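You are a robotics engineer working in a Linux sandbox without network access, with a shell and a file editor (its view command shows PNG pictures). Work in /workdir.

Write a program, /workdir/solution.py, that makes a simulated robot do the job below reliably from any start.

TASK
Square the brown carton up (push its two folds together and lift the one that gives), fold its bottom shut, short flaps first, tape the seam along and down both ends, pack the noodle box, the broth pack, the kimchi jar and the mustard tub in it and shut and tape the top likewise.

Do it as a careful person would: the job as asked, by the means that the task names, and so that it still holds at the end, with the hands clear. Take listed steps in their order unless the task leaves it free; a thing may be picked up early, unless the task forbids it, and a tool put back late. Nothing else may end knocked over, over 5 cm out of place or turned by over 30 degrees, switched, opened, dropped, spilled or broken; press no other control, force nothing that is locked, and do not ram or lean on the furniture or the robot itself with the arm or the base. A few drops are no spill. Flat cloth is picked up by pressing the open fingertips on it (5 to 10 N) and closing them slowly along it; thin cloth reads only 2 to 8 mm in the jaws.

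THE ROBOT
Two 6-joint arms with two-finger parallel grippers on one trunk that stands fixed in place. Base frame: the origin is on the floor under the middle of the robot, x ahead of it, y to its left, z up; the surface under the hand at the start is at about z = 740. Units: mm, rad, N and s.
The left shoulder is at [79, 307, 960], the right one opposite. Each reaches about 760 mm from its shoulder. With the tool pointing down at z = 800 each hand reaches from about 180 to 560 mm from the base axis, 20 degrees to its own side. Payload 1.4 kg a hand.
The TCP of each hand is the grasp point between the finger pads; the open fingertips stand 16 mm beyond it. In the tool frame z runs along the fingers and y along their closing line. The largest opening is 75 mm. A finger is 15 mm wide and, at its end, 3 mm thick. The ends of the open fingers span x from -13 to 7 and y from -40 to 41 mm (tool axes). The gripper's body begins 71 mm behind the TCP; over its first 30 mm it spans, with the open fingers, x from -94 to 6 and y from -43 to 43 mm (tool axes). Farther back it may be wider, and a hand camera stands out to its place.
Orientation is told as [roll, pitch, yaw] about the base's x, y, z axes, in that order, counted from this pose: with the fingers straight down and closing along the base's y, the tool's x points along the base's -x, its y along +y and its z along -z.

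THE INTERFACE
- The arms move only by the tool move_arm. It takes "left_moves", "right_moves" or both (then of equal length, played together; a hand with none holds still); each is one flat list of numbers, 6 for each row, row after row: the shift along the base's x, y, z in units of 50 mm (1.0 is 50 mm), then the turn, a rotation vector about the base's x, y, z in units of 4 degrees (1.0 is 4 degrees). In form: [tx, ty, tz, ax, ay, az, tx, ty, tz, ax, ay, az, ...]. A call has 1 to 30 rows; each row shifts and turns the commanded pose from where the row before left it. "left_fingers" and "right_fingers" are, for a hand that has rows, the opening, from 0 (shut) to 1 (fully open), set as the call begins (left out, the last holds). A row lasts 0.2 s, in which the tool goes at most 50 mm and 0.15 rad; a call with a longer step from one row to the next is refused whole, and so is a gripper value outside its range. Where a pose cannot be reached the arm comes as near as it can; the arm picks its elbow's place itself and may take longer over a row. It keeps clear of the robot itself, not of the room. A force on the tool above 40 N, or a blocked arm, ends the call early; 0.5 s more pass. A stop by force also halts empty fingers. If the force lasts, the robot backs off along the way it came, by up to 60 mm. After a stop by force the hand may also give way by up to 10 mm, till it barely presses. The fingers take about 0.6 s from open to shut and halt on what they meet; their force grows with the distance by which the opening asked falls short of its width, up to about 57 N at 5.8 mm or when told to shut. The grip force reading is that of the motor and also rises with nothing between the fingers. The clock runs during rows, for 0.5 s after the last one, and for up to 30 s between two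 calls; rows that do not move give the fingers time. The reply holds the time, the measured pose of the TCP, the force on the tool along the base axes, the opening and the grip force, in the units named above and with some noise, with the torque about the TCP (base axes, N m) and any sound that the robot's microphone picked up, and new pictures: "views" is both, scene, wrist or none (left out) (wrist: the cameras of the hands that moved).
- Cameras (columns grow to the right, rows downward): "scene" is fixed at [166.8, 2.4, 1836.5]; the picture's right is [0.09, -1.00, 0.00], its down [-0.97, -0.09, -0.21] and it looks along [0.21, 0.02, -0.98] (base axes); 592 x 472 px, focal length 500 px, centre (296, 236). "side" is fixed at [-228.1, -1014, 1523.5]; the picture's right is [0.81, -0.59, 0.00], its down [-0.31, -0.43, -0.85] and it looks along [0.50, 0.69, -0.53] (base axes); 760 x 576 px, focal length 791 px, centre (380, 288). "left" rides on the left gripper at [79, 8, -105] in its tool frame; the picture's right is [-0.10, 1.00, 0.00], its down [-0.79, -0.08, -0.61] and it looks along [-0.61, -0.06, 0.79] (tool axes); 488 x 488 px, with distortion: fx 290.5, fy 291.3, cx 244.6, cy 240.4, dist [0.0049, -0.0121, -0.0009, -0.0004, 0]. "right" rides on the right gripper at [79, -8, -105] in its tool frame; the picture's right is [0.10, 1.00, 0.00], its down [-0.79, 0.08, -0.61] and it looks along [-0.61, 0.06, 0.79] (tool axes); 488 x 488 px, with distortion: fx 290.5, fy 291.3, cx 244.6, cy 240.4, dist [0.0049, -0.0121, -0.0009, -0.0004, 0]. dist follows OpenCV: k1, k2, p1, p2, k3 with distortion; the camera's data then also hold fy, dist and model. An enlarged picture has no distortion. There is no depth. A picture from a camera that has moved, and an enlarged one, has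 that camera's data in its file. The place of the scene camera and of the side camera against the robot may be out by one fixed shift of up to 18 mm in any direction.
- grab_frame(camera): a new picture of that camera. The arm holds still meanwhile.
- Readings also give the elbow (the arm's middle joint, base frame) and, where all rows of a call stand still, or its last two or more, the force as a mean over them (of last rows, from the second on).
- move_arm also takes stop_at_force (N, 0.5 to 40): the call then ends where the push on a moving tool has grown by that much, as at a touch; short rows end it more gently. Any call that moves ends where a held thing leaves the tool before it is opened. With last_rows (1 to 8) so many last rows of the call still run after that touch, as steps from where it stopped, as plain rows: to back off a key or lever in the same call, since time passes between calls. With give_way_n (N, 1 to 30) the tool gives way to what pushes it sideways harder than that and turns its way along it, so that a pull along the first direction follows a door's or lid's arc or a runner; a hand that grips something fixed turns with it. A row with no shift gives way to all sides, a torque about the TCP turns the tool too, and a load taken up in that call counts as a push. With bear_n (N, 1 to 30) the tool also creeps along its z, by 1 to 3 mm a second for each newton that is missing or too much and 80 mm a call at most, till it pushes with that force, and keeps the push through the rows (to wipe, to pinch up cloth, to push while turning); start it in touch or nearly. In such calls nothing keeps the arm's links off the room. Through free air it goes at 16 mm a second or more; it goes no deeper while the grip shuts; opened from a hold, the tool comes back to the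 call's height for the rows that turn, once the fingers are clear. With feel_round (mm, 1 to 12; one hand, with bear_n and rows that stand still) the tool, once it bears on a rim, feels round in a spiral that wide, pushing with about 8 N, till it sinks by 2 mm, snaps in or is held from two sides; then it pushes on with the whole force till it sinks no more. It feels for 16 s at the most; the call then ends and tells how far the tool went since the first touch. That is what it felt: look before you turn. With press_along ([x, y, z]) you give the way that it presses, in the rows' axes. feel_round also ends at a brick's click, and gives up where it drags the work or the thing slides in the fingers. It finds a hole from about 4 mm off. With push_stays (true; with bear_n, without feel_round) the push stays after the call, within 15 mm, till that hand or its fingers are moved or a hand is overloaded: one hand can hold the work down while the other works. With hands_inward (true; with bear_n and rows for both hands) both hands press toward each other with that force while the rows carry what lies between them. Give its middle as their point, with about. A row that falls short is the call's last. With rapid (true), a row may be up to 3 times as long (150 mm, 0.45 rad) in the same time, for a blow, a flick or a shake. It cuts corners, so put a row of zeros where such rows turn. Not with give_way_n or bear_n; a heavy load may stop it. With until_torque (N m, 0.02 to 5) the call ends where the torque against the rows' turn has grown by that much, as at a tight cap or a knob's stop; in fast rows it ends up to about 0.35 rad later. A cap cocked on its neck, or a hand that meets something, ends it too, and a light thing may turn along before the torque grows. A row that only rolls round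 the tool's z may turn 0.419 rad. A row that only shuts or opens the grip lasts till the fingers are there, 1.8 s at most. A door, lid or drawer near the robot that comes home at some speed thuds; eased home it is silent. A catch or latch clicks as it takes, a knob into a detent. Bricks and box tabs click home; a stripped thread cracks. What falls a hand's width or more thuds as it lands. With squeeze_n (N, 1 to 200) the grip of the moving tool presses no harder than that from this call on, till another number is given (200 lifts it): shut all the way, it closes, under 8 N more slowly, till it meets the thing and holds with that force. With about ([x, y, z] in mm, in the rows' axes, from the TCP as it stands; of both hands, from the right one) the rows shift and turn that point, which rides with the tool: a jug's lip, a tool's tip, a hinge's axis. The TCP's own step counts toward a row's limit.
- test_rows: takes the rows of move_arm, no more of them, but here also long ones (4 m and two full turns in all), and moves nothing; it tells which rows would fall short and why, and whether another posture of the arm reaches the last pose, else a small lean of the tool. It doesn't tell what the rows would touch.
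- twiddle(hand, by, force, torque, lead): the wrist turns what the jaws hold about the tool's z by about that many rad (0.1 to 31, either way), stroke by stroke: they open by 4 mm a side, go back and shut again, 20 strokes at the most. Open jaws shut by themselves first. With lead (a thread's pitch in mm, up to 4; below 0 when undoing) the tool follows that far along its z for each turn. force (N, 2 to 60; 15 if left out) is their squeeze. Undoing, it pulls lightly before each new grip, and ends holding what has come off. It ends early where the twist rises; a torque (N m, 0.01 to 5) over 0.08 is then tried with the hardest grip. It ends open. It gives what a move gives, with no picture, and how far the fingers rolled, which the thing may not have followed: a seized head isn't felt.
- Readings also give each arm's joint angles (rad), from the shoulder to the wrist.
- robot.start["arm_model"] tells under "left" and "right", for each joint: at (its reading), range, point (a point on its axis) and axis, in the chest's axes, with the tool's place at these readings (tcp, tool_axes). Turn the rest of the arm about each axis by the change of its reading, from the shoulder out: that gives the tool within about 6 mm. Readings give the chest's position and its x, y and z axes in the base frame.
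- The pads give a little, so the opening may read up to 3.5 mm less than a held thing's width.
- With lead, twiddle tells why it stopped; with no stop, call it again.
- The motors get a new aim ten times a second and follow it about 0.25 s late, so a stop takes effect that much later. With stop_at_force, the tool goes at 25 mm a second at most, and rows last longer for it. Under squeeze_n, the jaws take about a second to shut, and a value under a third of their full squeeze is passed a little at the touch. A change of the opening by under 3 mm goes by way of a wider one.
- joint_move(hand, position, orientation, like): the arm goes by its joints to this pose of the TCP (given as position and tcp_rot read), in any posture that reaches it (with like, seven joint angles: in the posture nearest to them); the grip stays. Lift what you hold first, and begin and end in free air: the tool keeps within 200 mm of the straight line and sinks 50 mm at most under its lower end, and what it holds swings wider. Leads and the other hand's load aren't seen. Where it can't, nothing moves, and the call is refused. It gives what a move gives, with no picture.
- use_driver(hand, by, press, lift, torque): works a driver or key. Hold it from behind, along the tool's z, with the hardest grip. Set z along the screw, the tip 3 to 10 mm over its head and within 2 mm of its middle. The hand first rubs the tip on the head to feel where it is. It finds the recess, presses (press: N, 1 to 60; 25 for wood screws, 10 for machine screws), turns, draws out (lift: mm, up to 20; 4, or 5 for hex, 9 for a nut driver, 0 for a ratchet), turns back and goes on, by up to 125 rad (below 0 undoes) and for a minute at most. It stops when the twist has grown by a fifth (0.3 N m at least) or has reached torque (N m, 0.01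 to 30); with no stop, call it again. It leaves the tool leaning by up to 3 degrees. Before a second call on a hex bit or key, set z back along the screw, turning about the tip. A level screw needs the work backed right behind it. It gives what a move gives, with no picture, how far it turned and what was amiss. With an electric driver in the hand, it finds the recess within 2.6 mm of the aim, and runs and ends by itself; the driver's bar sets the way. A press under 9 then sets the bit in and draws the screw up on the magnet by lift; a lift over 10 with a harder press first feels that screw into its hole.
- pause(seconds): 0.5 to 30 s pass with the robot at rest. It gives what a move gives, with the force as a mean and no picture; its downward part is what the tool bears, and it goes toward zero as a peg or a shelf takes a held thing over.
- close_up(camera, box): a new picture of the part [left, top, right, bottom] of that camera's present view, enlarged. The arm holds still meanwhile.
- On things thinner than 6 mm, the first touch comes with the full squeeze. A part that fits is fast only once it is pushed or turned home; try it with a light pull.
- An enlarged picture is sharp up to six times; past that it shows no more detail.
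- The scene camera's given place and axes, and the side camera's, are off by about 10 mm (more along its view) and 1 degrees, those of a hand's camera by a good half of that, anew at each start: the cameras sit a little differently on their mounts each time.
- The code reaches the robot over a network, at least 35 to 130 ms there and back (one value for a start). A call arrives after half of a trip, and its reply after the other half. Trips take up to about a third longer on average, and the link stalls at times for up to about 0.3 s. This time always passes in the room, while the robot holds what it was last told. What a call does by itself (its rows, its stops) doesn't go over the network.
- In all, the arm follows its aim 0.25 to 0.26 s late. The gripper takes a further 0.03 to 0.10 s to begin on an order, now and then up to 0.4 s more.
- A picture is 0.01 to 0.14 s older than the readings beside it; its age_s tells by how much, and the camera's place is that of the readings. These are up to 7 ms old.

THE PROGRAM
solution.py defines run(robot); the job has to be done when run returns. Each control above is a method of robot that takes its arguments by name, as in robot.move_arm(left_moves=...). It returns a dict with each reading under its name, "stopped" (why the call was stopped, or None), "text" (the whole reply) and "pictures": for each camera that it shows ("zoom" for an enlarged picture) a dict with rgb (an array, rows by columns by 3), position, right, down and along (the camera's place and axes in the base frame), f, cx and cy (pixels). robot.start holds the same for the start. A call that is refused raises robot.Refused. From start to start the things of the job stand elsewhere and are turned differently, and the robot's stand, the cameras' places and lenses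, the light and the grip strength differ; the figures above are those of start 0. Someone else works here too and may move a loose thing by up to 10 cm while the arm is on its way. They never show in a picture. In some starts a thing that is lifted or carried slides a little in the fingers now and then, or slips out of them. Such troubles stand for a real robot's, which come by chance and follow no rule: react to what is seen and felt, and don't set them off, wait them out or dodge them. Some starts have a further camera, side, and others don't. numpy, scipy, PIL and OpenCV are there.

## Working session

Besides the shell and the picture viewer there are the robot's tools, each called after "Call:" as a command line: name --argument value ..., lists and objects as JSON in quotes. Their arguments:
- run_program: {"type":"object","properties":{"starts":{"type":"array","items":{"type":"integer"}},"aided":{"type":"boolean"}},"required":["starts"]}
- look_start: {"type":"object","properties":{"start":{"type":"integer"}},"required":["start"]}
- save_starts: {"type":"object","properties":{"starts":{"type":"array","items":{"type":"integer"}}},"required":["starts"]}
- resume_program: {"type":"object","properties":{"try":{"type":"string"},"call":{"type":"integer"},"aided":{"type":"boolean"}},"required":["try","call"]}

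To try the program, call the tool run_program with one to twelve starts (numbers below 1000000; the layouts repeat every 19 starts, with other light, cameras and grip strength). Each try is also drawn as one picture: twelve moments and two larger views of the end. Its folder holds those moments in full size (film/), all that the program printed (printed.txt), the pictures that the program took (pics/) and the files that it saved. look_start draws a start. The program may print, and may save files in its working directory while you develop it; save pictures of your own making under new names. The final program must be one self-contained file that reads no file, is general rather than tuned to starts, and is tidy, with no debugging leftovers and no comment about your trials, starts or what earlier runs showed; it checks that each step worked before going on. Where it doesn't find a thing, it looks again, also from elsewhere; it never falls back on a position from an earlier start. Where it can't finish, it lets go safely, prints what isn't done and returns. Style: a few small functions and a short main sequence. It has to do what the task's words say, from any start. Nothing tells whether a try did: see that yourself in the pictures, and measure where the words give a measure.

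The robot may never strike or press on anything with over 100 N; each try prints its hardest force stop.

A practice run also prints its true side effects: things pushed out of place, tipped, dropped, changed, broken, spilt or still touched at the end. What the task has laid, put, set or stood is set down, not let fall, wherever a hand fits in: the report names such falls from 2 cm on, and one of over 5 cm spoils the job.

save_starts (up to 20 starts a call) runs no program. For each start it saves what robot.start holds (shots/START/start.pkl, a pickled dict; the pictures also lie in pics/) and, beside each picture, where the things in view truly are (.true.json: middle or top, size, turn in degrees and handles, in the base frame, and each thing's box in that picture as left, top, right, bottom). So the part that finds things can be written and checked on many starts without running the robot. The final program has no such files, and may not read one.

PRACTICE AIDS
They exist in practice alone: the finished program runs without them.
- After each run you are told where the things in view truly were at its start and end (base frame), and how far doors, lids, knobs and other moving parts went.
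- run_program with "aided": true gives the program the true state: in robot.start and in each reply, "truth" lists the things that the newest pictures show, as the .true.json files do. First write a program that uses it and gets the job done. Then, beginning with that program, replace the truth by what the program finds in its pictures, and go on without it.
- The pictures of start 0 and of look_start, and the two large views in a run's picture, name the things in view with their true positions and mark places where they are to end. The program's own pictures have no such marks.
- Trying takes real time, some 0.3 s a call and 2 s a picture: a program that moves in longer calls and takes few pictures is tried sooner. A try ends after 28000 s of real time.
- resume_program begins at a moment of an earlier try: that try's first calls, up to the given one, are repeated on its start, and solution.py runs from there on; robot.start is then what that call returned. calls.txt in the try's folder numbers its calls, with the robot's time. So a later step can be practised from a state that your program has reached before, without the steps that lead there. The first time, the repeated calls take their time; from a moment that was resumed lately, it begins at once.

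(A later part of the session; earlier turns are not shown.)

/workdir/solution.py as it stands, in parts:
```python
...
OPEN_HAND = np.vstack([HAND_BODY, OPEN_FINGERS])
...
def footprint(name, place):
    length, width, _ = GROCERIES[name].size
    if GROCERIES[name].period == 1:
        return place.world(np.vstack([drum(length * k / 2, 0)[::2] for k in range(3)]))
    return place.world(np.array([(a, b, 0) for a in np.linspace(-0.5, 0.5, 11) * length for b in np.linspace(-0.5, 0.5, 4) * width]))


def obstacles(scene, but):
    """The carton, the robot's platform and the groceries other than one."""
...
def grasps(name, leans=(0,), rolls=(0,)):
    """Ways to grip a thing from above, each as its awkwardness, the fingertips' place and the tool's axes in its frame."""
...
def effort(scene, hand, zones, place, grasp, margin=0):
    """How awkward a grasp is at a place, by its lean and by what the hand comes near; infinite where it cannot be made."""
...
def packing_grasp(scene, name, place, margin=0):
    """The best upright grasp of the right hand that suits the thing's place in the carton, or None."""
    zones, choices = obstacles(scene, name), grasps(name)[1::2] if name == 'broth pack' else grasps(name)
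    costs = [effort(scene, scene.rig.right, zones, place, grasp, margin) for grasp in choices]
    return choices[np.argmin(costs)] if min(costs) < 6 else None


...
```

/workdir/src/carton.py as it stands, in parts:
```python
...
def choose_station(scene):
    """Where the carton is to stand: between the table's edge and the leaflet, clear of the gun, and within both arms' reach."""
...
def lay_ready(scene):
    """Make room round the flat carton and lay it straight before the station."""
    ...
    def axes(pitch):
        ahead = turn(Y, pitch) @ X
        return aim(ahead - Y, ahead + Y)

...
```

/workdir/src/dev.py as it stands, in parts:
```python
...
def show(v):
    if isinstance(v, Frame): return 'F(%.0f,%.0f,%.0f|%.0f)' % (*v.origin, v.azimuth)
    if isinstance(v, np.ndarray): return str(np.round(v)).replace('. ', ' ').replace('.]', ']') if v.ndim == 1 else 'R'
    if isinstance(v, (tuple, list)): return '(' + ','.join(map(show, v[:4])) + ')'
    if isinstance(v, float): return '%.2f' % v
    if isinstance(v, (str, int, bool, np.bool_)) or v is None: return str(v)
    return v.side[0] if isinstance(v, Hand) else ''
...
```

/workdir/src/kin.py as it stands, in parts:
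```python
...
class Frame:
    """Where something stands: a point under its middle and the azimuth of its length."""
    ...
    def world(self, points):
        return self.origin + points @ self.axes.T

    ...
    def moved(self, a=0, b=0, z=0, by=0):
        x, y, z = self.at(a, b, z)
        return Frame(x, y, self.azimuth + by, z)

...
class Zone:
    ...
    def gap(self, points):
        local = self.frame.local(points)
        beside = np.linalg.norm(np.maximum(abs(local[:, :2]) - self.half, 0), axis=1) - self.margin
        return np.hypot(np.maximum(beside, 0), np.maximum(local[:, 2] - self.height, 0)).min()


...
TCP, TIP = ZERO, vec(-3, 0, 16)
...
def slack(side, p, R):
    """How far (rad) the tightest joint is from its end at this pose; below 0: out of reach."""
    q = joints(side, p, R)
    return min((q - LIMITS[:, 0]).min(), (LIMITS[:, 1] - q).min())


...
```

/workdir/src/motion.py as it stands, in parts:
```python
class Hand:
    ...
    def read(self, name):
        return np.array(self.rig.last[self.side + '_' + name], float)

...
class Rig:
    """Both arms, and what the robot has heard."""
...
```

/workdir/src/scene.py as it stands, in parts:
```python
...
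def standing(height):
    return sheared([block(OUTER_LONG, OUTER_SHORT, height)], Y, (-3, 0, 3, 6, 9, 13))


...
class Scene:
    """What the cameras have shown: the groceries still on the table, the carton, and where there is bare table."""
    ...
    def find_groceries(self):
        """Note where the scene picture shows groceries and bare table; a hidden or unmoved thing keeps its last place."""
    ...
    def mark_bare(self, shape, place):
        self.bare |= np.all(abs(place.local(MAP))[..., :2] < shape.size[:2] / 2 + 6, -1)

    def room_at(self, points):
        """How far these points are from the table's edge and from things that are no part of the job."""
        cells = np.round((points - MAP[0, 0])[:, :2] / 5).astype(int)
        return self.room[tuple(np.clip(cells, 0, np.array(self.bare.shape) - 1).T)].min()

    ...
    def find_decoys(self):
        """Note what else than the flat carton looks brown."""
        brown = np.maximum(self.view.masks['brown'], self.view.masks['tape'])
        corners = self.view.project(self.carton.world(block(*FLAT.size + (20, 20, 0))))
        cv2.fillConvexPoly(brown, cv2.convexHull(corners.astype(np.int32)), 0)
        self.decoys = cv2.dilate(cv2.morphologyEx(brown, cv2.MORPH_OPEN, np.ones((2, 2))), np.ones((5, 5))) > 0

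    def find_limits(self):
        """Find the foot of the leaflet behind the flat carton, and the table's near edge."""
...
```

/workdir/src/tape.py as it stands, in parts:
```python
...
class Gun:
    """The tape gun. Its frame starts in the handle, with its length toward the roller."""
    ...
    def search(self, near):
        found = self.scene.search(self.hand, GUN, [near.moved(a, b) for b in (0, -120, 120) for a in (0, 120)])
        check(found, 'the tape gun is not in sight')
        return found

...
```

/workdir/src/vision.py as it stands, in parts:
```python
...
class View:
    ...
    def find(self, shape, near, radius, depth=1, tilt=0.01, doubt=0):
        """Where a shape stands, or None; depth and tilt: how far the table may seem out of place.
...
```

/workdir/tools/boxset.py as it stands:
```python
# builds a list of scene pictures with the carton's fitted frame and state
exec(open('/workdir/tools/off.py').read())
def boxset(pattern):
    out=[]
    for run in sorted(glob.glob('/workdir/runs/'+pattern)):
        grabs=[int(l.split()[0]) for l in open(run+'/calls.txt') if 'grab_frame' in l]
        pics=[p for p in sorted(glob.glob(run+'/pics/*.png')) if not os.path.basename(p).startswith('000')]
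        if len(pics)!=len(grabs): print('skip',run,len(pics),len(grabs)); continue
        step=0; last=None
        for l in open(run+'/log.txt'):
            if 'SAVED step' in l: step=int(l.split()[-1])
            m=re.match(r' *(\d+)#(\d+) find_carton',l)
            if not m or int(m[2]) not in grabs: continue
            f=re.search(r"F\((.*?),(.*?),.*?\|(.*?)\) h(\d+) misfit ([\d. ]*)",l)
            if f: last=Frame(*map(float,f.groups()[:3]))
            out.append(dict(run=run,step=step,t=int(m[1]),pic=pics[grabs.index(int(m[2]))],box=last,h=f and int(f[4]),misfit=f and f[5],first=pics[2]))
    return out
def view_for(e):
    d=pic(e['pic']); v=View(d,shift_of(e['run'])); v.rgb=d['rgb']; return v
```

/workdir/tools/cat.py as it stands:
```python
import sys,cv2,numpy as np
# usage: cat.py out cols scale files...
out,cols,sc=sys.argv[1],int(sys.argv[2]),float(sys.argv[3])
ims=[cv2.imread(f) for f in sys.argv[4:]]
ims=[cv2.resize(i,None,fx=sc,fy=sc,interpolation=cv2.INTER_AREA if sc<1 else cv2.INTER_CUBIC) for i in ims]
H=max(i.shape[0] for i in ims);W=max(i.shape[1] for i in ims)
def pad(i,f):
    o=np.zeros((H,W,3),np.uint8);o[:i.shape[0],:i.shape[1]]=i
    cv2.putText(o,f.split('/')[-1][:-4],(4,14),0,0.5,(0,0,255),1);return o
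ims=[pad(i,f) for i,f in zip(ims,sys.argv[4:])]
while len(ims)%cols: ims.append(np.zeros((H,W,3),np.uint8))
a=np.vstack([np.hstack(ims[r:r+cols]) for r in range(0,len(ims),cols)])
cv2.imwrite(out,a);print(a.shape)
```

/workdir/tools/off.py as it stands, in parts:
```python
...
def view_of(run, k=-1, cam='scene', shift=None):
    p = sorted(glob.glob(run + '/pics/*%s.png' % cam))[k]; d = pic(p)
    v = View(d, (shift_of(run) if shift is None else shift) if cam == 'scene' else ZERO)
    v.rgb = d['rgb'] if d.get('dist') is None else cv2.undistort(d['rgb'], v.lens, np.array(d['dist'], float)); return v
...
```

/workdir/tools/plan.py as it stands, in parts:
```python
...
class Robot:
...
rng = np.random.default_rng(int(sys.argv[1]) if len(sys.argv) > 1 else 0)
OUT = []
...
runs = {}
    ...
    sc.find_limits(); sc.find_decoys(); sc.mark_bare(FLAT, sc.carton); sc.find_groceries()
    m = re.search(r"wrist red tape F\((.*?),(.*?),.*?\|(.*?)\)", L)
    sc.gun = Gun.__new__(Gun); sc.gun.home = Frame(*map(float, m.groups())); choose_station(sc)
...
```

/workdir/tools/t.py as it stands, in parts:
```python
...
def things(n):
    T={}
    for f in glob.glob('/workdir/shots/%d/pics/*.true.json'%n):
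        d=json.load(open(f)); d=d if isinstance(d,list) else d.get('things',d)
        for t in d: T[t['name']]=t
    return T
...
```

```bash
cd /workdir; cat src/motion.py; cat src/vision.py
```

```text
class Hand:
    """One arm. Its joints are springs, so it is aimed past where it is to be by what its loads bend it.

    An aim is a pair of the TCP's position and axes; p and R are the last one given.
    """

    def __init__(self, rig, side):
        self.rig, self.side, self.sign = rig, side, 1 if side == 'left' else -1
        self.weight, self.centre, self.mount, self.table = 0.0, TCP, ZERO, TABLE
        self.holds = self.source = None
        self.rest = chain(side, vec(self.sign * 1.1, -0.25, 1.65, 1.35, 0, 0))[1]
        self.sync()

    def read(self, name):
        return np.array(self.rig.last[self.side + '_' + name], float)

    @property
    def axes(self):
        return Rotation.from_euler('xyz', self.read('tcp_rot')).as_matrix() @ DOWN

    @property
    def width(self):
        return float(self.read('grip_width'))

    @property
    def parked(self):
        return norm(self.p - self.rest[0]) < 30

    def where(self, point=TIP):
        return self.read('position') + self.axes @ point

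    def outward(self, P):
        return unit((P - SHOULDER[self.side]) * (1, 1, 0))

    def reaches(self, P, R, point=TIP, margin=0):
        return slack(self.side, P - R @ point, R) > 0.06 + margin / 150

    def leaned(self, P, R, point=TIP):
        """Axes R, leaned outward as far as it takes to reach P with them."""
        choices = (turn(np.cross(self.outward(P), Z), lean) @ R for lean in range(0, 60, 3))
        return next((Q for Q in choices if self.reaches(P, Q, point)), R)

    def pose(self, P, R, push=ZERO, point=TIP):
        """The aim that brings a point of the tool to P, with axes R, while it pushes there with this force."""
        bend = np.zeros(6)
        for _ in range(2):
            q = posture(self.side, P, R, point, bend)
            hinges, (p, Q) = chain(self.side, q)
            forces = [(P, push), (p + Q @ self.centre, self.weight * Z)]
            bend = vec(*[sum(axis @ np.cross(at - place, f) for at, f in forces) for axis, place in hinges]) / STIFFNESS
        return chain(self.side, q + bend)[1]

    def line(self, A, B, R, point=TIP):
        """The aims on the straight way from A to B."""
        return [self.pose(P, self.leaned(P, R, point), point=point) for P in np.linspace(A, B, 2 + int(norm(B - A) / 40))]

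    def swing(self, goal, start=None):
        """The aims on the way to a goal when each joint turns evenly."""
        a, b = joints(self.side, *(start or (self.p, self.R))), joints(self.side, *goal)
        steps = 1 + int(abs(b - a).max() / 0.25)
        return [chain(self.side, a + (b - a) * k / steps)[1] for k in range(1, steps)] + [goal]

    def rise(self, height, point=TIP):
        """The aims straight up to a height."""
        here = self.where(point)
        return self.line(here, vec(*here[:2], height), self.axes, point)[1:] if here[2] < height - 5 else [(self.p, self.R)]

    def route(self, P, R, height, point=TIP):
        """The aims up to a height, across and down to P."""
        up, down = self.rise(height, point), self.line(vec(*P[:2], max(height, P[2])), P, R, point)
        return up + self.swing(down[0], up[-1]) + down[1:]

    def sync(self):
        """Work the aim out from the readings; right only where the tool touches nothing."""
        self.p, self.R = self.pose(self.where(TCP), self.axes, point=TCP)

    def relax(self):
        """Stop pushing."""
        self.go(self.pose(self.where(), self.axes), speed=100)

    def go(self, *aims, jaws=None, **options):
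        return self.rig.play({self: list(aims)}, {self: jaws}, **options)

    def shift(self, d, **options):
        return self.go((self.p + d, self.R), **options)

    def leave(self, d, **options):
        """Go by d into free air."""
        self.shift(d, **options)
        self.sync()

    def settle(self, P, R, point=TIP):
        """Bring a point of the free tool closely to P."""
        self.go(self.pose(P, R, point=point), speed=80)
        self.sync()
        self.go(self.pose(P, R, point=point), speed=60)

    def touch(self, d, force):
        """Feel along d; True where the tool seemed to meet something."""
        return not self.shift(d, speed=15, stop_at_force=force)

    def lower(self, drop, force, **options):
        """Creep down till the tool presses with a force, which it must within a drop; gives where its tip then is."""
        heights = [self.where()[2]]
        while len(heights) < 2 or heights[-2] - heights[-1] > force:
            check(heights[0] - heights[-1] < drop, 'the %s hand met nothing under it' % self.side)
            self.grip(None, 9, bear_n=force, press_along=DOWNWARD, **options)
            heights.append(self.where()[2])
        self.sync()
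        return self.where()

    def bear(self, P, R, push, point=TIP, tries=6):
        """From P on, go the way of a push until something takes it; gives where the point then is."""
        way = unit(push)
        for _ in range(tries):
            p, Q = self.pose(P, R, push, point)
            self.go((p, Q), speed=50)
            free, F = self.pose(P, R, point=point)
            gone, give = (self.where(point) - P) @ way, (p + Q @ point - free - F @ point) @ way
            if gone < 0.35 * give:
                return self.where(point)
            P = P + gone * way
        raise Failed('the %s hand did not meet the carton' % self.side)

    def grip(self, jaws, rows=4, **options):
        self.go(*[(self.p, self.R)] * rows, jaws=jaws, **options)


class Rig:
    """Both arms, and what the robot has heard."""

    def __init__(self, robot):
        self.robot, self.last, self.heard = robot, robot.start, []
        self.hands = self.left, self.right = Hand(self, 'left'), Hand(self, 'right')

    def play(self, paths, jaws=None, speed=220.0, spin=38.0, patience=8, **options):
        """Take the hands through their aims together (mm/s, degrees/s). False where a touch ended it."""
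        tracks, call = self.tracks(paths, speed, spin), dict(options)
        for hand, track in tracks.items():
            call[hand.side + '_moves'] = [float(v) for (p0, R0), (p1, R1) in zip(track, track[1:31])
                                          for v in np.r_[(p1 - p0) / 50, rotvec(R1 @ R0.T) / (4 * RAD)]]
            if jaws and jaws.get(hand) is not None:
                call[hand.side + '_fingers'] = min(jaws[hand] / OPENING, 1.0)
        self.last = self.robot.move_arm(**call)
        self.heard += ' '.join(line for line in self.last['text'].split('\n') if 'heard' in line).replace(',', ' ').split()
        if self.last['stopped']:
            self.sync(*tracks)
            check('stop_at_force' in options, self.last['stopped'])
            return False
        short = {m[1]: (int(m[2]), float(m[3])) for m in re.finditer(r'(\w+) hand out of reach.*?row (\d+).*?short by ([\d.]+) mm', self.last['text'])}
        row = min([30, len(track) - 1] + [row for row, _ in short.values()])
        for hand, track in tracks.items():
            (p0, R0), (p1, R1) = track[row - 1:row + 1]
            back = min(short.get(hand.side, (0, 0))[1] / max(norm(p1 - p0), 1), 1)
            hand.p, hand.R = p1 + back * (p0 - p1), cv2.Rodrigues(back * rotvec(R0 @ R1.T))[0] @ R1
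        ended = row == len(track) - 1
        check(all(miss < (6 if ended else 60) and patience for _, miss in short.values()), 'a pose was out of reach')
        rest = {hand: track[row + 1:] for hand, track in tracks.items()}
        return ended or self.play(rest, jaws, speed * 1.01, spin * 1.01, patience - bool(short), **options)

    @staticmethod
    def tracks(paths, speed, spin):
        """The aims of each hand, row by row."""
        tracks = {hand: [(hand.p, hand.R)] for hand in paths}
        for k in range(max(map(len, paths.values()))):
            legs = {hand: (tracks[hand][-1], nearest(hand.side, *path[min(k, len(path) - 1)])) for hand, path in paths.items()}
            seconds = max(max(norm(p1 - p0) / speed, norm(rotvec(R1 @ R0.T)) / (spin * RAD)) for (p0, R0), (p1, R1) in legs.values())
            shares = np.linspace(0, 1, 1 + max(1, int(np.ceil(seconds / 0.2))))[1:]
            for hand, ((p0, R0), (p1, R1)) in legs.items():
                w = rotvec(R1 @ R0.T)
                tracks[hand] += [nearest(hand.side, p0 + (p1 - p0) * t, cv2.Rodrigues(w * t)[0] @ R0) for t in shares]
        return tracks

    def both(self, aim_of, *steps, **options):
        """Take both hands through the aims that a function gives for each hand and step."""
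        self.play({hand: [aim_of(hand, *step) for step in steps] for hand in self.hands}, **options)

    def gather(self, aim_of, step, left, right):
        """Swing both hands to such an aim, with their jaws open this wide."""
        self.play({hand: hand.swing(aim_of(hand, *step)) for hand in self.hands}, {self.left: left, self.right: right})

    def squeeze(self, aim_of, first, steps, force, speed):
        """Press the fingertips toward each other at a first step, and keep up that force through the others."""
        self.both(aim_of, (*first, 24, 0))
        self.both(aim_of, (*first, 0, 0), (*first, 0, force), speed=40)
        self.both(aim_of, *[(*step, 0, force) for step in [first] * 8 + steps], speed=speed, bear_n=force, hands_inward=True)
        self.both(aim_of, (*steps[-1], 0, 0), (*steps[-1], 30, 0), speed=50)
        self.sync()

    def park(self, *hands):
        """Swing hands, or else both, to their sides, out of the scene camera's view of the table."""
        away = {hand: hand.swing(hand.rest) for hand in hands or self.hands if not hand.parked}
        if away:
            self.play(away)
            self.sync(*away)

    def sync(self, *hands):
        for hand in hands or self.hands:
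            hand.sync()

    def pause(self, seconds):
        self.last = self.robot.pause(seconds=seconds)

    def listen(self):
        """The sounds heard since the last listening."""
        heard, self.heard = self.heard, []
        return heard

    def picture(self, camera):
        return self.robot.grab_frame(camera=camera)['pictures'][camera]


# ---------------------------------------------------------------- seeing

class Shape:
    """How a thing looks: its convex parts, the turn after which they look the same, its own colour and
    that colour's share of it, and the colours inside and outside its outline."""

    def __init__(self, parts, period, colour, share, inside='thing', outside='table'):
        self.parts, self.period, self.colour, self.share = parts, period, colour, share
        self.inside, self.outside = inside, outside
        self.size = np.ptp(np.vstack(parts), axis=0)


class View:
    """A picture with its camera, sorted by colour."""

    def __init__(self, picture, shift=ZERO):
        self.origin = picture['position'] + shift
        self.axes = np.column_stack([picture[k] for k in ('right', 'down', 'along')])
        self.lens = np.array([[picture['f'], 0, picture['cx']], [0, picture.get('fy', picture['f']), picture['cy']], Z])
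        rgb = picture['rgb']
        if picture.get('dist') is not None:
            rgb = cv2.undistort(rgb, self.lens, np.array(picture['dist'], float))
        r, g, b = np.log(cv2.GaussianBlur(rgb.astype(np.float32), (0, 0), 0.7) + 12).transpose(2, 0, 1)
        green, warm, light = g - (r + b) / 2, (r - b) / 2, (r + g + b) / 3
        white = (abs(green) < 0.04) & (abs(warm) < 0.12) & (light > 4)
        if white.mean() > 0.003:
            warm = warm - np.median(warm[white])
        table = (green > 0.1) & (abs(warm) < 0.1)
        light = light - (np.median(light[table]) if table.mean() > 0.01 else np.percentile(light, 70))
        table = (green - warm > np.interp(light, (-1, 0, 0.3), (0.1, 0.075, 0.04))) & (green + warm > 0.03) & (abs(warm) < 0.15)
        dark = (light < -0.35) & ~table & (abs(warm) < 0.13) & (green > -0.1)
        red = (green < -0.12) & (warm > 0.15)
        brown = (warm > 0.12) & (green > -0.06) & (green < 0.16) & ~table
        grey = (light < 0.1) & ~table & (abs(warm) < 0.1) & (green > -0.1)
        masks = {'table': table, 'dark': dark, 'light': ~dark, 'thing': ~table & ~dark, 'grey': grey, 'not grey': ~grey,
                 'red': red, 'not red': ~red & ~dark, 'brown': brown, 'not brown': ~brown,
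                 'pale': (light > -0.1) & ~table & (abs(warm - 0.03) < 0.12) & (green > -0.05),
                 'tape': (warm > 0.25) & (green > 0.08) & (green < 0.62 * warm),
                 'blue': warm < -0.17, 'yellow': (green > 0.16) & (warm > 0.2), 'lightness': light}
        self.masks = {name: mask.astype(np.float32) for name, mask in masks.items()}

    def project(self, P):
        seen = (P - self.origin) @ self.axes @ self.lens.T
        return seen[..., :2] / np.maximum(seen[..., 2:], 1)

    def sample(self, mask, pixels):
        return cv2.remap(self.masks[mask], pixels.astype(np.float32), None, cv2.INTER_LINEAR)

    def outline(self, parts):
        """Points along the common outline of convex parts, and the way out at each in the picture."""
        points, normals, hulls = [], [], []
        for part in parts:
            pixels = self.project(part).astype(np.float32)
            hull = cv2.convexHull(pixels, returnPoints=False).ravel()
            hulls.append(pixels[hull])
            for i, j in zip(hull, np.roll(hull, -1)):
                step = pixels[j] - pixels[i]
                count = int(np.clip(norm(step) / 3, 1, 60))
                points += [part[i] + (part[j] - part[i]) * (k + 0.5) / count for k in range(count)]
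                normals += [unit((step[1], -step[0]))] * count
        points, normals = np.array(points), np.array(normals)
        outer = [all(cv2.pointPolygonTest(hull, tuple(pixel), False) < 0 for hull in hulls) for pixel in self.project(points) + 3 * normals]
        return points[outer], normals[outer]

    def ignore(self, decoys):
        """Leave out pixels that are brown without the carton; count glare between card, and all that card encloses, as carton."""
        card = np.maximum(self.masks['brown'], self.masks['tape']) * ~decoys
        faces = cv2.morphologyEx(card, cv2.MORPH_OPEN, np.ones((15, 15)))
        card = np.maximum(card, cv2.morphologyEx(faces, cv2.MORPH_CLOSE, np.ones((35, 35))) * (1 - self.masks['table']) * self.masks['light'])
        card = binary_fill_holes(cv2.morphologyEx(card, cv2.MORPH_CLOSE, np.ones((5, 5)))) | decoys
        self.masks['brown'], self.masks['not brown'] = (card & ~decoys).astype(np.float32), (~card).astype(np.float32)

    def edges(self, pixels, normals, reach, inside, outside):
        """How far out from each pixel the inside gives way to the outside, and whether it does."""
        steps = np.arange(-reach - 4, reach + 4.1, 0.5)
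        lines = pixels[:, None] + steps[:, None] * normals[:, None]
        inner, outer = (uniform_filter1d(self.sample(mask, lines), 5) for mask in (inside, outside))
        score = inner[:, :-12] * outer[:, 12:] * (1 - 0.25 * abs(steps[6:-6]) / reach)
        best = steps[6:-6][score.argmax(1)]
        weight = score ** 4 * (abs(steps[6:-6] - best[:, None]) < 4) + 1e-9
        return weight @ steps[6:-6] / weight.sum(1), score.max(1) > 0.5

    def slide(self, points, normals, offsets, mask, step):
        """The offset that puts most points of an outline on the border of a mask, and their share."""
        pixels = self.project(points + offsets[:, None])
        shares = (self.sample(mask, pixels - step * normals) * (1 - self.sample(mask, pixels + step * normals))).mean(1)
        return offsets[shares.argmax()], shares.max()

    def fit(self, parts, origin, axes, spread, reach, inside, outside):
        """Shift and turn a model till its outline lies on edges; spread: how far (mm, degrees) it may be off.
        Gives its origin, its axes and the share of its outline that was found."""
        def posed(points, x):
            return origin + x[:3] + (points - origin) @ Rotation.from_rotvec(x[3:] * RAD).as_matrix().T

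        parts, x = [origin + part @ axes.T for part in parts], np.zeros(6)
        pixel = norm(origin - self.origin) / self.lens[0, 0]
        for share in (1, 1, 0.6, 0.4, 0.25, 0.15, 0.1):
            points, normals = self.outline([posed(part, x) for part in parts])
            pixels = self.project(points)
            width = max(3.0, round(share * reach / pixel))
            gaps, found = self.edges(pixels, normals, width, inside, outside)
            points = origin + (points - origin - x[:3]) @ Rotation.from_rotvec(x[3:] * RAD).as_matrix()
            slopes = np.column_stack([((self.project(posed(points, x + d)) - pixels) * normals).sum(1) for d in np.eye(6)])
            step, prior = np.zeros(6), np.diag(30 / np.square(spread))
            for _ in range(4):
                weights = found / (1 + np.square((gaps - slopes @ step) / (0.4 * width)))
                step = np.linalg.solve(slopes.T * weights @ slopes + prior, slopes.T @ (weights * gaps) - prior @ x)
            x = x + step
        visible = np.mean(sum(self.sample(mask, pixels[:, None]) for mask in (inside, outside)) > 0.5)
        support = np.mean(found & (abs(gaps - slopes @ step) < max(1.5, 2.5 / pixel))) / max(visible, 0.75)
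        return origin + x[:3], Rotation.from_rotvec(x[3:] * RAD).as_matrix() @ axes, support

    def guesses(self, shape, near, radius):
        """The likeliest places of a shape within a radius, with their scores, from a map of the picture at its height."""
        cell = max(3.0, shape.size[:2].min() / 25)
        extent = int(np.linalg.norm(np.vstack(shape.parts)[:, :2], axis=1).max() / cell) + 6
        span = np.arange(-int(radius / cell) - extent, int(radius / cell) + extent + 1) * cell
        grid = np.stack(np.broadcast_arrays(near[0] + span, near[1] + span[:, None], TABLE + 0.7 * shape.size[2]), -1)
        maps = [self.sample(name, self.project(grid)) for name in (shape.colour, shape.inside, shape.outside)]
        azimuths, scores = np.arange(0, shape.period, 10), []
        for azimuth in azimuths:
            body = np.zeros((2 * extent + 1,) * 2, np.float32)
            for part in shape.parts:
                corners = np.round((part @ turn(Z, azimuth).T)[:, :2] / cell + extent).astype(np.int32)
                cv2.fillConvexPoly(body, cv2.convexHull(corners), 1)
            rim = cv2.dilate(body, np.ones((9, 9))) - cv2.dilate(body, np.ones((3, 3)))
            colour, filled, free = (cv2.filter2D(m, -1, kernel / kernel.sum()) for m, kernel in zip(maps, (body, body, rim)))
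            scores.append(np.minimum(colour / shape.share, 1) * filled ** 2 * (0.2 + free))
        best, guesses = np.max(scores, 0) * (np.hypot(span, span[:, None]) <= radius), []
        while best.max() > 0.15 and len(guesses) < 3:
            i, j = np.unravel_index(best.argmax(), best.shape)
            guesses.append((Frame(*grid[i, j, :2], azimuths[np.argmax([s[i, j] for s in scores])]), float(best[i, j])))
            cv2.circle(best, (int(j), int(i)), extent // 2, 0, -1)
        return guesses

    def match(self, shape, guess, depth, tilt):
        """The place near a guess where a shape fits, and the share of its outline found there."""
        spread, top = vec(30, 30, depth, tilt, tilt, 15), shape.size[2]
        origin, axes, support = self.fit(shape.parts, guess.origin, guess.axes, spread, 12 + top / 8, shape.inside, shape.outside)
        x, y, z = origin + top * (axes[:, 2] - Z)
        return Frame(x, y, azimuth_of(axes[:, 0]), z), support

    def misfit(self, shape, place):
        """How wide (pixels) the border is, on average, in which a shape at a place and the picture differ."""
        body = np.zeros_like(self.masks[shape.inside])
        for part in shape.parts:
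            cv2.fillConvexPoly(body, cv2.convexHull(np.round(16 * self.project(place.world(part))).astype(np.int32)), 1, shift=4)
        round_it = cv2.dilate(body, np.ones((61, 61))) - body
        return (body * self.masks[shape.outside] + round_it * self.masks[shape.inside]).sum() / (4 * np.sqrt(body.sum() + 1))

    def isolated(self, shape):
        """The shape as told from any background by the convex patches of its own colour."""
        own = cv2.morphologyEx(cv2.morphologyEx(self.masks[shape.colour], cv2.MORPH_OPEN, np.ones((2, 2))), cv2.MORPH_CLOSE, np.ones((7, 7)))
        for contour in cv2.findContours(own.astype(np.uint8), cv2.RETR_EXTERNAL, cv2.CHAIN_APPROX_SIMPLE)[0]:
            cv2.fillConvexPoly(own, cv2.convexHull(contour), 1)
        self.masks['patch'], self.masks['no patch'] = own, (1 - own) * self.masks['light']
        return Shape(shape.parts, shape.period, shape.colour, shape.share, 'patch', 'no patch')

    def best_match(self, shape, near, radius, depth, tilt):
        guesses = self.guesses(shape, near.origin, radius)
        guesses += [(guess.moved(by=near.azimuth - guess.azimuth), score) for guess, score in guesses[:1] if shape.period > 1]
        matches = [(*self.match(shape, guess, depth, tilt), score) for guess, score in guesses]
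        return max(matches, key=lambda m: m[1] * m[2], default=(None, 0, 0))[:2]

    def find(self, shape, near, radius, depth=1, tilt=0.01, doubt=0):
        """Where a shape stands, or None; depth and tilt: how far the table may seem out of place.
        If less than a share doubt of its outline is found against the table, it is also looked for by its own colour."""
        matches = [self.best_match(shape, near, radius, depth, tilt)]
        if matches[0][1] < doubt:
            matches.append(self.best_match(self.isolated(shape), near, radius, depth, tilt))
        frame, support = max(matches, key=lambda m: m[1])
        return frame.facing(near.azimuth, shape.period) if support > 0.3 else None
```

```bash
cd /workdir; ls runs/073_start50/ | head -30; cat pv.sh; ./pv.sh 2 0.7 50:s02* 50:s06* 2>&1 | tail -2
```

```text
calls.txt
film
film.png
log.txt
moves.txt
pics
printed.txt
s01_tips.jpg
s02_red.jpg
s03_mus.jpg
s04_mus.jpg
s05_box.jpg
s06_noo.jpg
s07_noo.jpg
s08_box.jpg
s09_box.jpg
s10_box.jpg
s11_box.jpg
s12_box.jpg
s13_box.jpg
s14_box.jpg
s15_red.jpg
s16_red.jpg
s17_red.jpg
s18_red.jpg
s19_red.jpg
s20_red.jpg
s21_box.jpg
s22_box.jpg
s23_box.jpg
#!/bin/bash
# pv.sh cols scale start:glob ... : montage of saved pictures of the newest runs
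cd /workdir; c=$1; s=$2; shift 2; f=""; for a in "$@"; do d=$(ls -d runs/*_start${a%%:*} | tail -1); f="$f $(ls $d/${a#*:})"; done; python3 tools/cat.py view/a.png $c $s $f
(512, 1024, 3)
```

```bash
cd /workdir; ./pv.sh 2 0.8 50:s05* 50:s14*; grep -n "plan_move\|pick_up\|pack\|FAILED" runs/073_start50/log.txt | cut -c1-170 | head -50
```

```text
(566, 1420, 3)
7: 26#14 plan_move mustard tub -> ((2.00,[ 0  0 17],R),F(476,144,740|-0)) 
10: 42#21 pick_up l mustard tub (2.00,[ 0  0 17],R) 875 -> None w44.6 mount[ 3 -4  2]
13: 57#29 plan_move noodle box -> ((0.00,[ 0  0 15],R),F(560,168,740|84)) 
16: 73#36 pick_up l noodle box (0.00,[ 0  0 15],R) 875 -> None w48.2 mount[ 2 -5  1]
94:695#324 plan_move noodle box FAILED Failed there is no room for the noodle box
95:695#324 plan_move kimchi jar -> ((0.00,[ 0  0 41],R),F(332,156,740|-0)) 
98:715#331 pick_up l kimchi jar (0.00,[ 0  0 41],R) 875 -> None w52.6 mount[ 1 -4  2]
101:730#339 plan_move noodle box -> ((0.00,[ 0  0 15],R),F(392,48,740|9)) 
102:730#339 plan_move noodle box -> ((0.00,[ 0  0 15],R),F(392,48,740|9)) 
105:746#346 pick_up l noodle box (0.00,[ 0  0 15],R) 875 -> None w48.2 mount[ 3 -3 -0]
110:776#361 pick_up r noodle box (0.00,[ 0  0 15],R) 965.50 -> None w47.5 mount[ 6 -7 -7]
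113:802#370 find_packed noodle box -> [ 435 -150  748] 
115:802#370 find_packed noodle box -> [ 435 -150  748] 
116:802#370 pack noodle box -> None 
118:803#371 plan_move broth pack -> ((4.00,[ 0  0 37],R),F(404,72,740|50)) 
119:803#371 plan_move broth pack -> ((4.00,[ 0  0 37],R),F(404,72,740|50)) 
121:812#373 pick_up l broth pack (4.00,[ 0  0 37],R) 875 FAILED Failed the broth pack is not where it was
122:812#373 pack broth pack FAILED Failed the broth pack is not where it was
125:823#380 plan_move broth pack -> ((4.00,[ 0  0 37],R),F(404,72,740|50)) 
126:823#380 plan_move broth pack -> ((4.00,[ 0  0 37],R),F(404,72,740|50)) 
128:832#382 pick_up l broth pack (4.00,[ 0  0 37],R) 875 FAILED Failed the broth pack is not where it was
129:832#382 pack broth pack FAILED Failed the broth pack is not where it was
132:842#389 plan_move broth pack -> ((4.00,[ 0  0 37],R),F(404,72,740|50)) 
133:842#389 plan_move broth pack -> ((4.00,[ 0  0 37],R),F(404,72,740|50)) 
135:852#391 pick_up l broth pack (4.00,[ 0  0 37],R) 875 FAILED Failed the broth pack is not where it was
136:852#391 pack broth pack FAILED Failed the broth pack is not where it was
139:862#398 plan_move broth pack -> ((4.00,[ 0  0 37],R),F(404,72,740|49)) 
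140:862#398 plan_move broth pack -> ((4.00,[ 0  0 37],R),F(404,72,740|49)) 
142:872#400 pick_up l broth pack (4.00,[ 0  0 37],R) 875 FAILED Failed the broth pack is not where it was
143:872#400 pack broth pack FAILED Failed the broth pack is not where it was
146:882#407 plan_move broth pack -> ((4.00,[ 0  0 37],R),F(404,72,740|50)) 
147:882#407 plan_move broth pack -> ((4.00,[ 0  0 37],R),F(404,72,740|50)) 
149:891#409 pick_up l broth pack (4.00,[ 0  0 37],R) 875 FAILED Failed the broth pack is not where it was
150:891#409 pack broth pack FAILED Failed the broth pack is not where it was
153:902#416 plan_move broth pack -> ((4.00,[ 0  0 37],R),F(404,72,740|50)) 
154:902#416 plan_move broth pack -> ((4.00,[ 0  0 37],R),F(404,72,740|50)) 
156:910#418 pick_up l broth pack (4.00,[ 0  0 37],R) 875 FAILED Failed the broth pack is not where it was
157:910#418 pack broth pack FAILED Failed the broth pack is not where it was
```

View /workdir/view/a.png

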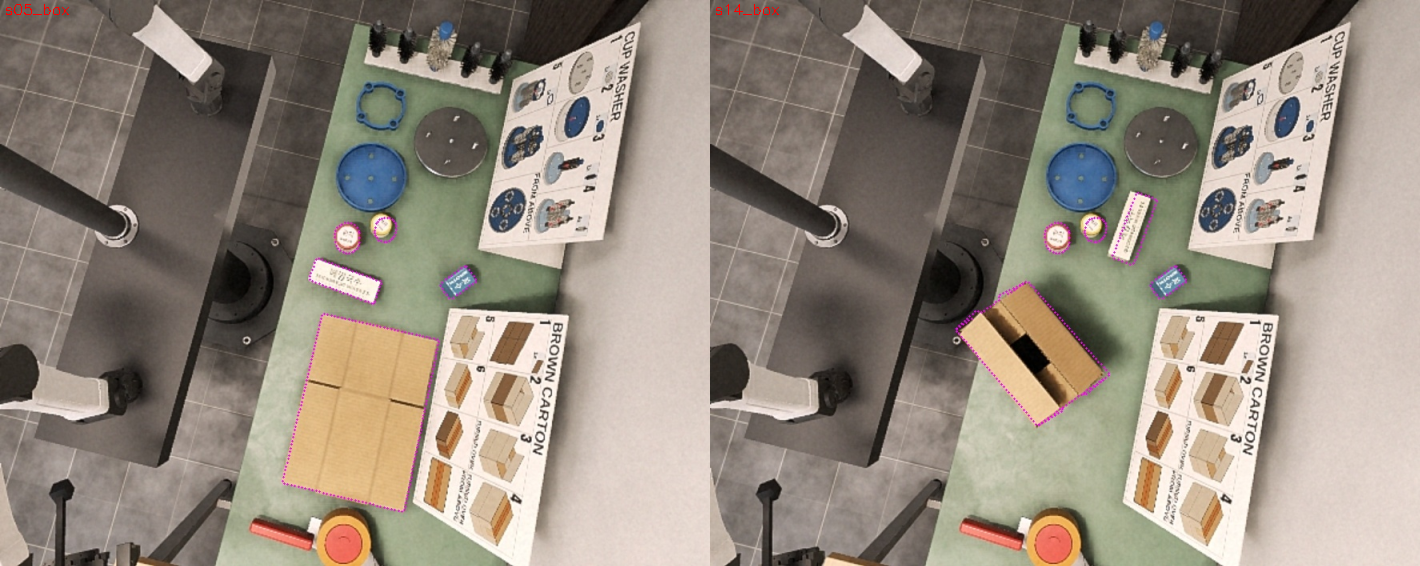

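```bash
cd /workdir; cat > /tmp/dbg.py <<'E'
import sys
sys.argv = ['x', '2', '99']
exec(open('/workdir/tools/plan.py').read())
run, L = runs[12]
sc = Scene(Rig(Robot())); sc.view = view_of(run, 3)
f = sc.view.find(FLAT, sc.carton, 300); sc.carton = Frame(*f.origin[:2], f.azimuth)
sc.find_limits(); sc.find_decoys(); sc.mark_bare(FLAT, sc.carton); sc.find_groceries()
m = re.search(r"wrist red tape F\((.*?),(.*?),.*?\|(.*?)\)", L)
sc.gun = Gun.__new__(Gun); sc.gun.home = Frame(*map(float, m.groups())); choose_station(sc)
lay_ready(sc); print(OUT)
sc.carton = sc.station.moved(*rng.normal(0, 8, 2)); sc.shape = standing(190)[1]
print({n: show(f) for n, f in sc.things.items()}, show(sc.carton))
name='noodle box'
for kim in (sc.things['kimchi jar'], Frame(332,156), Frame(320,348)):
    sc.things['kimchi jar']=kim
    zones = obstacles(sc, name)
    picks = [(effort(sc, sc.rig.left, zones, sc.things[name], g), g) for g in grasps(name, range(0, 51, 10), (0, -10, 10))]
    print([(round(p[0],1), p[1][0], np.round(p[1][2][:,0],1)) for p in picks if p[0] < np.inf])
    ok=[]
    for x,y,a in product(range(300,560,24), range(-36,120,12), range(-90,90,15)):
        pl=Frame(x,y,a); pts=footprint(name,pl)
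        room = min(sc.room_at(pts), min(z.gap(pts) for z in zones) - 6)
        if room>9 and packing_grasp(sc,name,pl): ok.append((x,y,a))
    print(len(ok), ok[:60])
E
timeout 500 python3 /tmp/dbg.py
```

```text
['mus>476,144(2)', 'noo>572,204(0 4s)', 'drag']
{'noodle box': 'F(562,211,740|85.9)', 'broth pack': 'F(655,65,740|49.8)', 'kimchi jar': 'F(399,103,740|-0.3)', 'mustard tub': 'F(477,142,740|-1.0)'} F(410,-161,740|90.0)
[(np.float64(0.5), 0.0, array([-1.,  0.,  0.])), (np.float64(0.5), 0.0, array([ 1., -0.,  0.])), (np.float64(9.0), 5.0, array([-1.,  0.,  0.])), (np.float64(9.0), 5.0, array([ 1., -0.,  0.])), (np.float64(3.2), 1.0, array([-1. ,  0. , -0.2])), (np.float64(3.2), 1.0, array([ 1. , -0. , -0.2])), (np.float64(11.6), 6.0, array([-1. ,  0. , -0.2])), (np.float64(11.6), 6.0, array([ 1. , -0. , -0.2])), (np.float64(5.8), 2.0, array([-0.9,  0. , -0.3])), (np.float64(5.8), 2.0, array([ 0.9, -0. , -0.3])), (np.float64(8.4), 3.0, array([ 0.9, -0. , -0.5]))]
0 []
[(np.float64(0.5), 0.0, array([-1.,  0.,  0.])), (np.float64(0.5), 0.0, array([ 1., -0.,  0.])), (np.float64(9.0), 5.0, array([-1.,  0.,  0.])), (np.float64(9.0), 5.0, array([ 1., -0.,  0.])), (np.float64(3.2), 1.0, array([-1. ,  0. , -0.2])), (np.float64(3.2), 1.0, array([ 1. , -0. , -0.2])), (np.float64(11.6), 6.0, array([-1. ,  0. , -0.2])), (np.float64(11.6), 6.0, array([ 1. , -0. , -0.2])), (np.float64(5.8), 2.0, array([-0.9,  0. , -0.3])), (np.float64(5.8), 2.0, array([ 0.9, -0. , -0.3])), (np.float64(8.4), 3.0, array([ 0.9, -0. , -0.5]))]
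0 []
[(np.float64(0.5), 0.0, array([-1.,  0.,  0.])), (np.float64(0.5), 0.0, array([ 1., -0.,  0.])), (np.float64(9.0), 5.0, array([-1.,  0.,  0.])), (np.float64(9.0), 5.0, array([ 1., -0.,  0.])), (np.float64(3.2), 1.0, array([-1. ,  0. , -0.2])), (np.float64(3.2), 1.0, array([ 1. , -0. , -0.2])), (np.float64(11.6), 6.0, array([-1. ,  0. , -0.2])), (np.float64(11.6), 6.0, array([ 1. , -0. , -0.2])), (np.float64(5.8), 2.0, array([-0.9,  0. , -0.3])), (np.float64(5.8), 2.0, array([ 0.9, -0. , -0.3])), (np.float64(8.4), 3.0, array([ 0.9, -0. , -0.5]))]
0 []
```

```bash
cd /workdir; cat src/kin.py; cat >> /tmp/dbg.py <<'E'
for x,y,a in [(396,36,0),(392,48,9),(396,24,0),(396,12,0),(384,36,0),(420,24,0)]:
    pl=Frame(x,y,a); pts=footprint(name,pl)
    print(x,y,a,'room',sc.room_at(pts), [round(z.gap(pts)) for z in zones])
    for g in grasps(name):
        P,R = pl.world(g[1]), pl.axes@g[2]; points = P + (OPEN_HAND - TIP) @ R.T
        print('   slack %.2f' % slack('right', P - R@TIP, R), [round(z.gap(points)) for z in zones], effort(sc, sc.rig.right, zones, pl, g))
E
sed -i 's/^for kim in .*/for kim in (Frame(332,156),):/; s/range(300,560,24), range(-36,120,12)/range(300,300,24), range(-36,120,12)/' /tmp/dbg.py; timeout 500 python3 /tmp/dbg.py | tail -18
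```

```text
"""Square up, fold, tape, pack and shut a carton with two arms.

Millimetres, newtons and degrees in the robot's base frame; joint angles are in radians.
"""
import re
from collections import namedtuple
from itertools import product

import cv2
import numpy as np
from scipy.ndimage import binary_fill_holes, distance_transform_edt, uniform_filter1d
from scipy.optimize import least_squares
from scipy.spatial.transform import Rotation

TABLE = 740.0
X, Y, Z = np.eye(3)
ZERO = np.zeros(3)
DOWN, DOWNWARD = np.diag([-1.0, 1.0, -1.0]), [0, 0, -1]
RAD = np.pi / 180


class Failed(Exception):
    """A step of the job did not work."""


def check(condition, complaint):
    if not condition:
        raise Failed(complaint)


# ---------------------------------------------------------------- geometry

def vec(*a):
    return np.array(a, float)


def norm(v):
    return np.linalg.norm(v)


def unit(v):
    return np.asarray(v, float) / norm(v)


def sin(deg):
    return np.sin(deg * RAD)


def cos(deg):
    return np.cos(deg * RAD)


def level(v, normal):
    """The part of a vector that lies square to a unit normal."""
    return v - (v @ normal) * normal


def azimuth_of(v):
    return np.arctan2(v[1], v[0]) / RAD


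def turn(axis, deg):
    return cv2.Rodrigues(unit(axis) * deg * RAD)[0]


def rotvec(R):
    return Rotation.from_matrix(R).as_rotvec()


def aim(z, x):
    """Tool axes with the fingers along z and the camera's side toward x."""
    z = unit(z)
    x = unit(level(x, z))
    return np.column_stack([x, np.cross(z, x), z])


def slant(toward, by, ahead=X, then=0):
    """Straight down, leaned toward one level direction and then about it toward another."""
    return sin(by) * toward + cos(by) * (sin(then) * ahead - cos(then) * Z)


def block(length, width, height, at=ZERO):
    return np.array(list(product((-length / 2, length / 2), (-width / 2, width / 2), (0, height)))) + at


def drum(width, height, at=ZERO):
    return np.array([(width / 2 * cos(a), width / 2 * sin(a), z) for a in range(0, 360, 15) for z in (0, height)]) + at


def grid(length, width, step):
    """Level offsets of up to a length and a width either way."""
    return np.array(list(product(np.arange(-length, length + 0.1, step), np.arange(-width, width + 0.1, step), [0])))


class Frame:
    """Where something stands: a point under its middle and the azimuth of its length."""

    def __init__(self, x, y, azimuth=0.0, z=TABLE):
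        self.origin, self.azimuth = vec(x, y, z), azimuth
        self.axes = turn(Z, azimuth)
        self.along, self.across = self.axes[:, 0], self.axes[:, 1]

    def at(self, a=0, b=0, z=0):
        return self.origin + self.axes @ vec(a, b, z)

    def world(self, points):
        return self.origin + points @ self.axes.T

    def local(self, points):
        return (points - self.origin) @ self.axes

    def moved(self, a=0, b=0, z=0, by=0):
        x, y, z = self.at(a, b, z)
        return Frame(x, y, self.azimuth + by, z)

    def facing(self, azimuth, period=180):
        """The same, counted the way round that is nearest to an azimuth."""
        return self.moved(by=period * round((azimuth - self.azimuth) / period))

    def toward(self, other, share):
        return self.moved(*share * self.local(other.origin), by=share * (other.azimuth - self.azimuth))

    def distance(self, other):
        return norm((other.origin - self.origin)[:2])


class Zone:
    """An upright block of space, with its corners rounded by a margin."""

    def __init__(self, frame, length, width, height=500, margin=0):
        self.frame, self.half, self.height, self.margin = frame, vec(length, width) / 2, height, margin

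    def gap(self, points):
        local = self.frame.local(points)
        beside = np.linalg.norm(np.maximum(abs(local[:, :2]) - self.half, 0), axis=1) - self.margin
        return np.hypot(np.maximum(beside, 0), np.maximum(local[:, 2] - self.height, 0)).min()


# ---------------------------------------------------------------- the arms

SHOULDER = {'left': vec(60, 300, 960), 'right': vec(60, -300, 960)}
LINKS = [(Z, 20 * X), (Y, 264 * Z), (Y, 252.2 * Z), (Y, 73.9 * Z), (X, ZERO), (Z, vec(44, 0, 166.3))]
LIMITS = np.array([[-2.5, 2.5], [-1.536, 2.06], [0.38, 2.814], [-1.296, 1.776], [-1.536, 1.536], [-2.06, 2.06]])
STIFFNESS = vec(400, 400, 400, 13, 10.5, 10) * 1000
TCP, TIP = ZERO, vec(-3, 0, 16)
OPENING = 75.0


def chain(side, q):
    """Axis and place of each joint, and the tool's pose, at these joint angles."""
    p, R, hinges = SHOULDER[side], np.eye(3), []
    for (axis, link), angle in zip(LINKS, q):
        hinges.append((R @ axis, p))
        R = R @ turn(axis, angle / RAD)
        p = p + R @ link
    return hinges, (p, R)


def joints(side, p, R):
    """The six joint angles for a tool pose, elbow up; the arm is stretched where the pose is too far."""
    upper, fore, wrist = (link[2] for _, link in LINKS[1:4])
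    w = p - R @ LINKS[5][1] - SHOULDER[side]
    L = turn(Z, -azimuth_of(w)) @ R
    pitch = np.arctan2(L[0, 2], L[2, 2]) % (2 * np.pi)
    r = np.hypot(w[0], w[1]) - LINKS[0][1][0] - wrist * np.sin(pitch)
    h = w[2] - wrist * np.cos(pitch)
    bend = np.arccos(np.clip((r * r + h * h - upper ** 2 - fore ** 2) / (2 * upper * fore), -1, 1))
    lift = np.arctan2(r, h) - np.arctan2(fore * np.sin(bend), upper + fore * np.cos(bend))
    across = vec(np.cos(pitch), 0, -np.sin(pitch))
    roll = np.arctan2(-across @ L[:, 1], across @ L[:, 0])
    return vec(azimuth_of(w) * RAD, lift, bend, pitch - lift - bend, -np.arcsin(L[1, 2]), roll)


def slack(side, p, R):
    """How far (rad) the tightest joint is from its end at this pose; below 0: out of reach."""
    q = joints(side, p, R)
    return min((q - LIMITS[:, 0]).min(), (LIMITS[:, 1] - q).min())


def posture(side, P, R, point=TIP, bend=np.zeros(6), margin=0.05):
    """Joint angles that bring a point of the tool to P and leave room for a bend, with axes as near to R as they can be."""
    low, high = LIMITS[:, 0] + margin - np.minimum(bend, 0), LIMITS[:, 1] - margin - np.maximum(bend, 0)
    q = joints(side, P - R @ point, R)

    def miss(q):
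        p, Q = chain(side, q)[1]
        return np.r_[p + Q @ point - P, 30 * rotvec(Q @ R.T)]

    return q if np.all((low <= q) & (q <= high)) else least_squares(miss, np.clip(q, low, high), bounds=(low, high), ftol=1e-3).x


def nearest(side, p, R):
    """A pose, or where it is out of reach one near it that is not."""
    return (p, R) if slack(side, p, R) > 0.02 else chain(side, posture(side, p + R @ TIP, R, margin=0.02))[1]
396 36 0 room 0.0 [161, 59, 150, 69, 59]
   slack 0.29 [137, 21, 134, 58, 48] 0.5
   slack -0.23 [141, 21, 145, 44, 70] inf
392 48 9 room 0.0 [154, 60, 153, 65, 37]
   slack 0.17 [130, 32, 137, 43, 43] 0.5
   slack -0.37 [131, 28, 147, 39, 73] inf
396 24 0 room 0.0 [161, 47, 151, 81, 71]
   slack 0.38 [137, 9, 134, 66, 55] 2.9938383111010296
   slack -0.25 [141, 9, 145, 54, 78] inf
396 12 0 room 0.0 [161, 35, 152, 93, 83]
   slack 0.45 [137, 0, 134, 76, 63] inf
   slack -0.27 [141, 0, 146, 64, 86] inf
384 36 0 room 0.0 [149, 59, 162, 69, 61]
   slack 0.39 [125, 21, 145, 51, 48] 0.5
   slack -0.21 [129, 21, 155, 44, 80] inf
420 24 0 room 0.0 [185, 47, 127, 82, 71]
   slack 0.15 [161, 9, 111, 82, 49] 2.9938383111010296
   slack -0.29 [165, 9, 125, 49, 62] inf
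```

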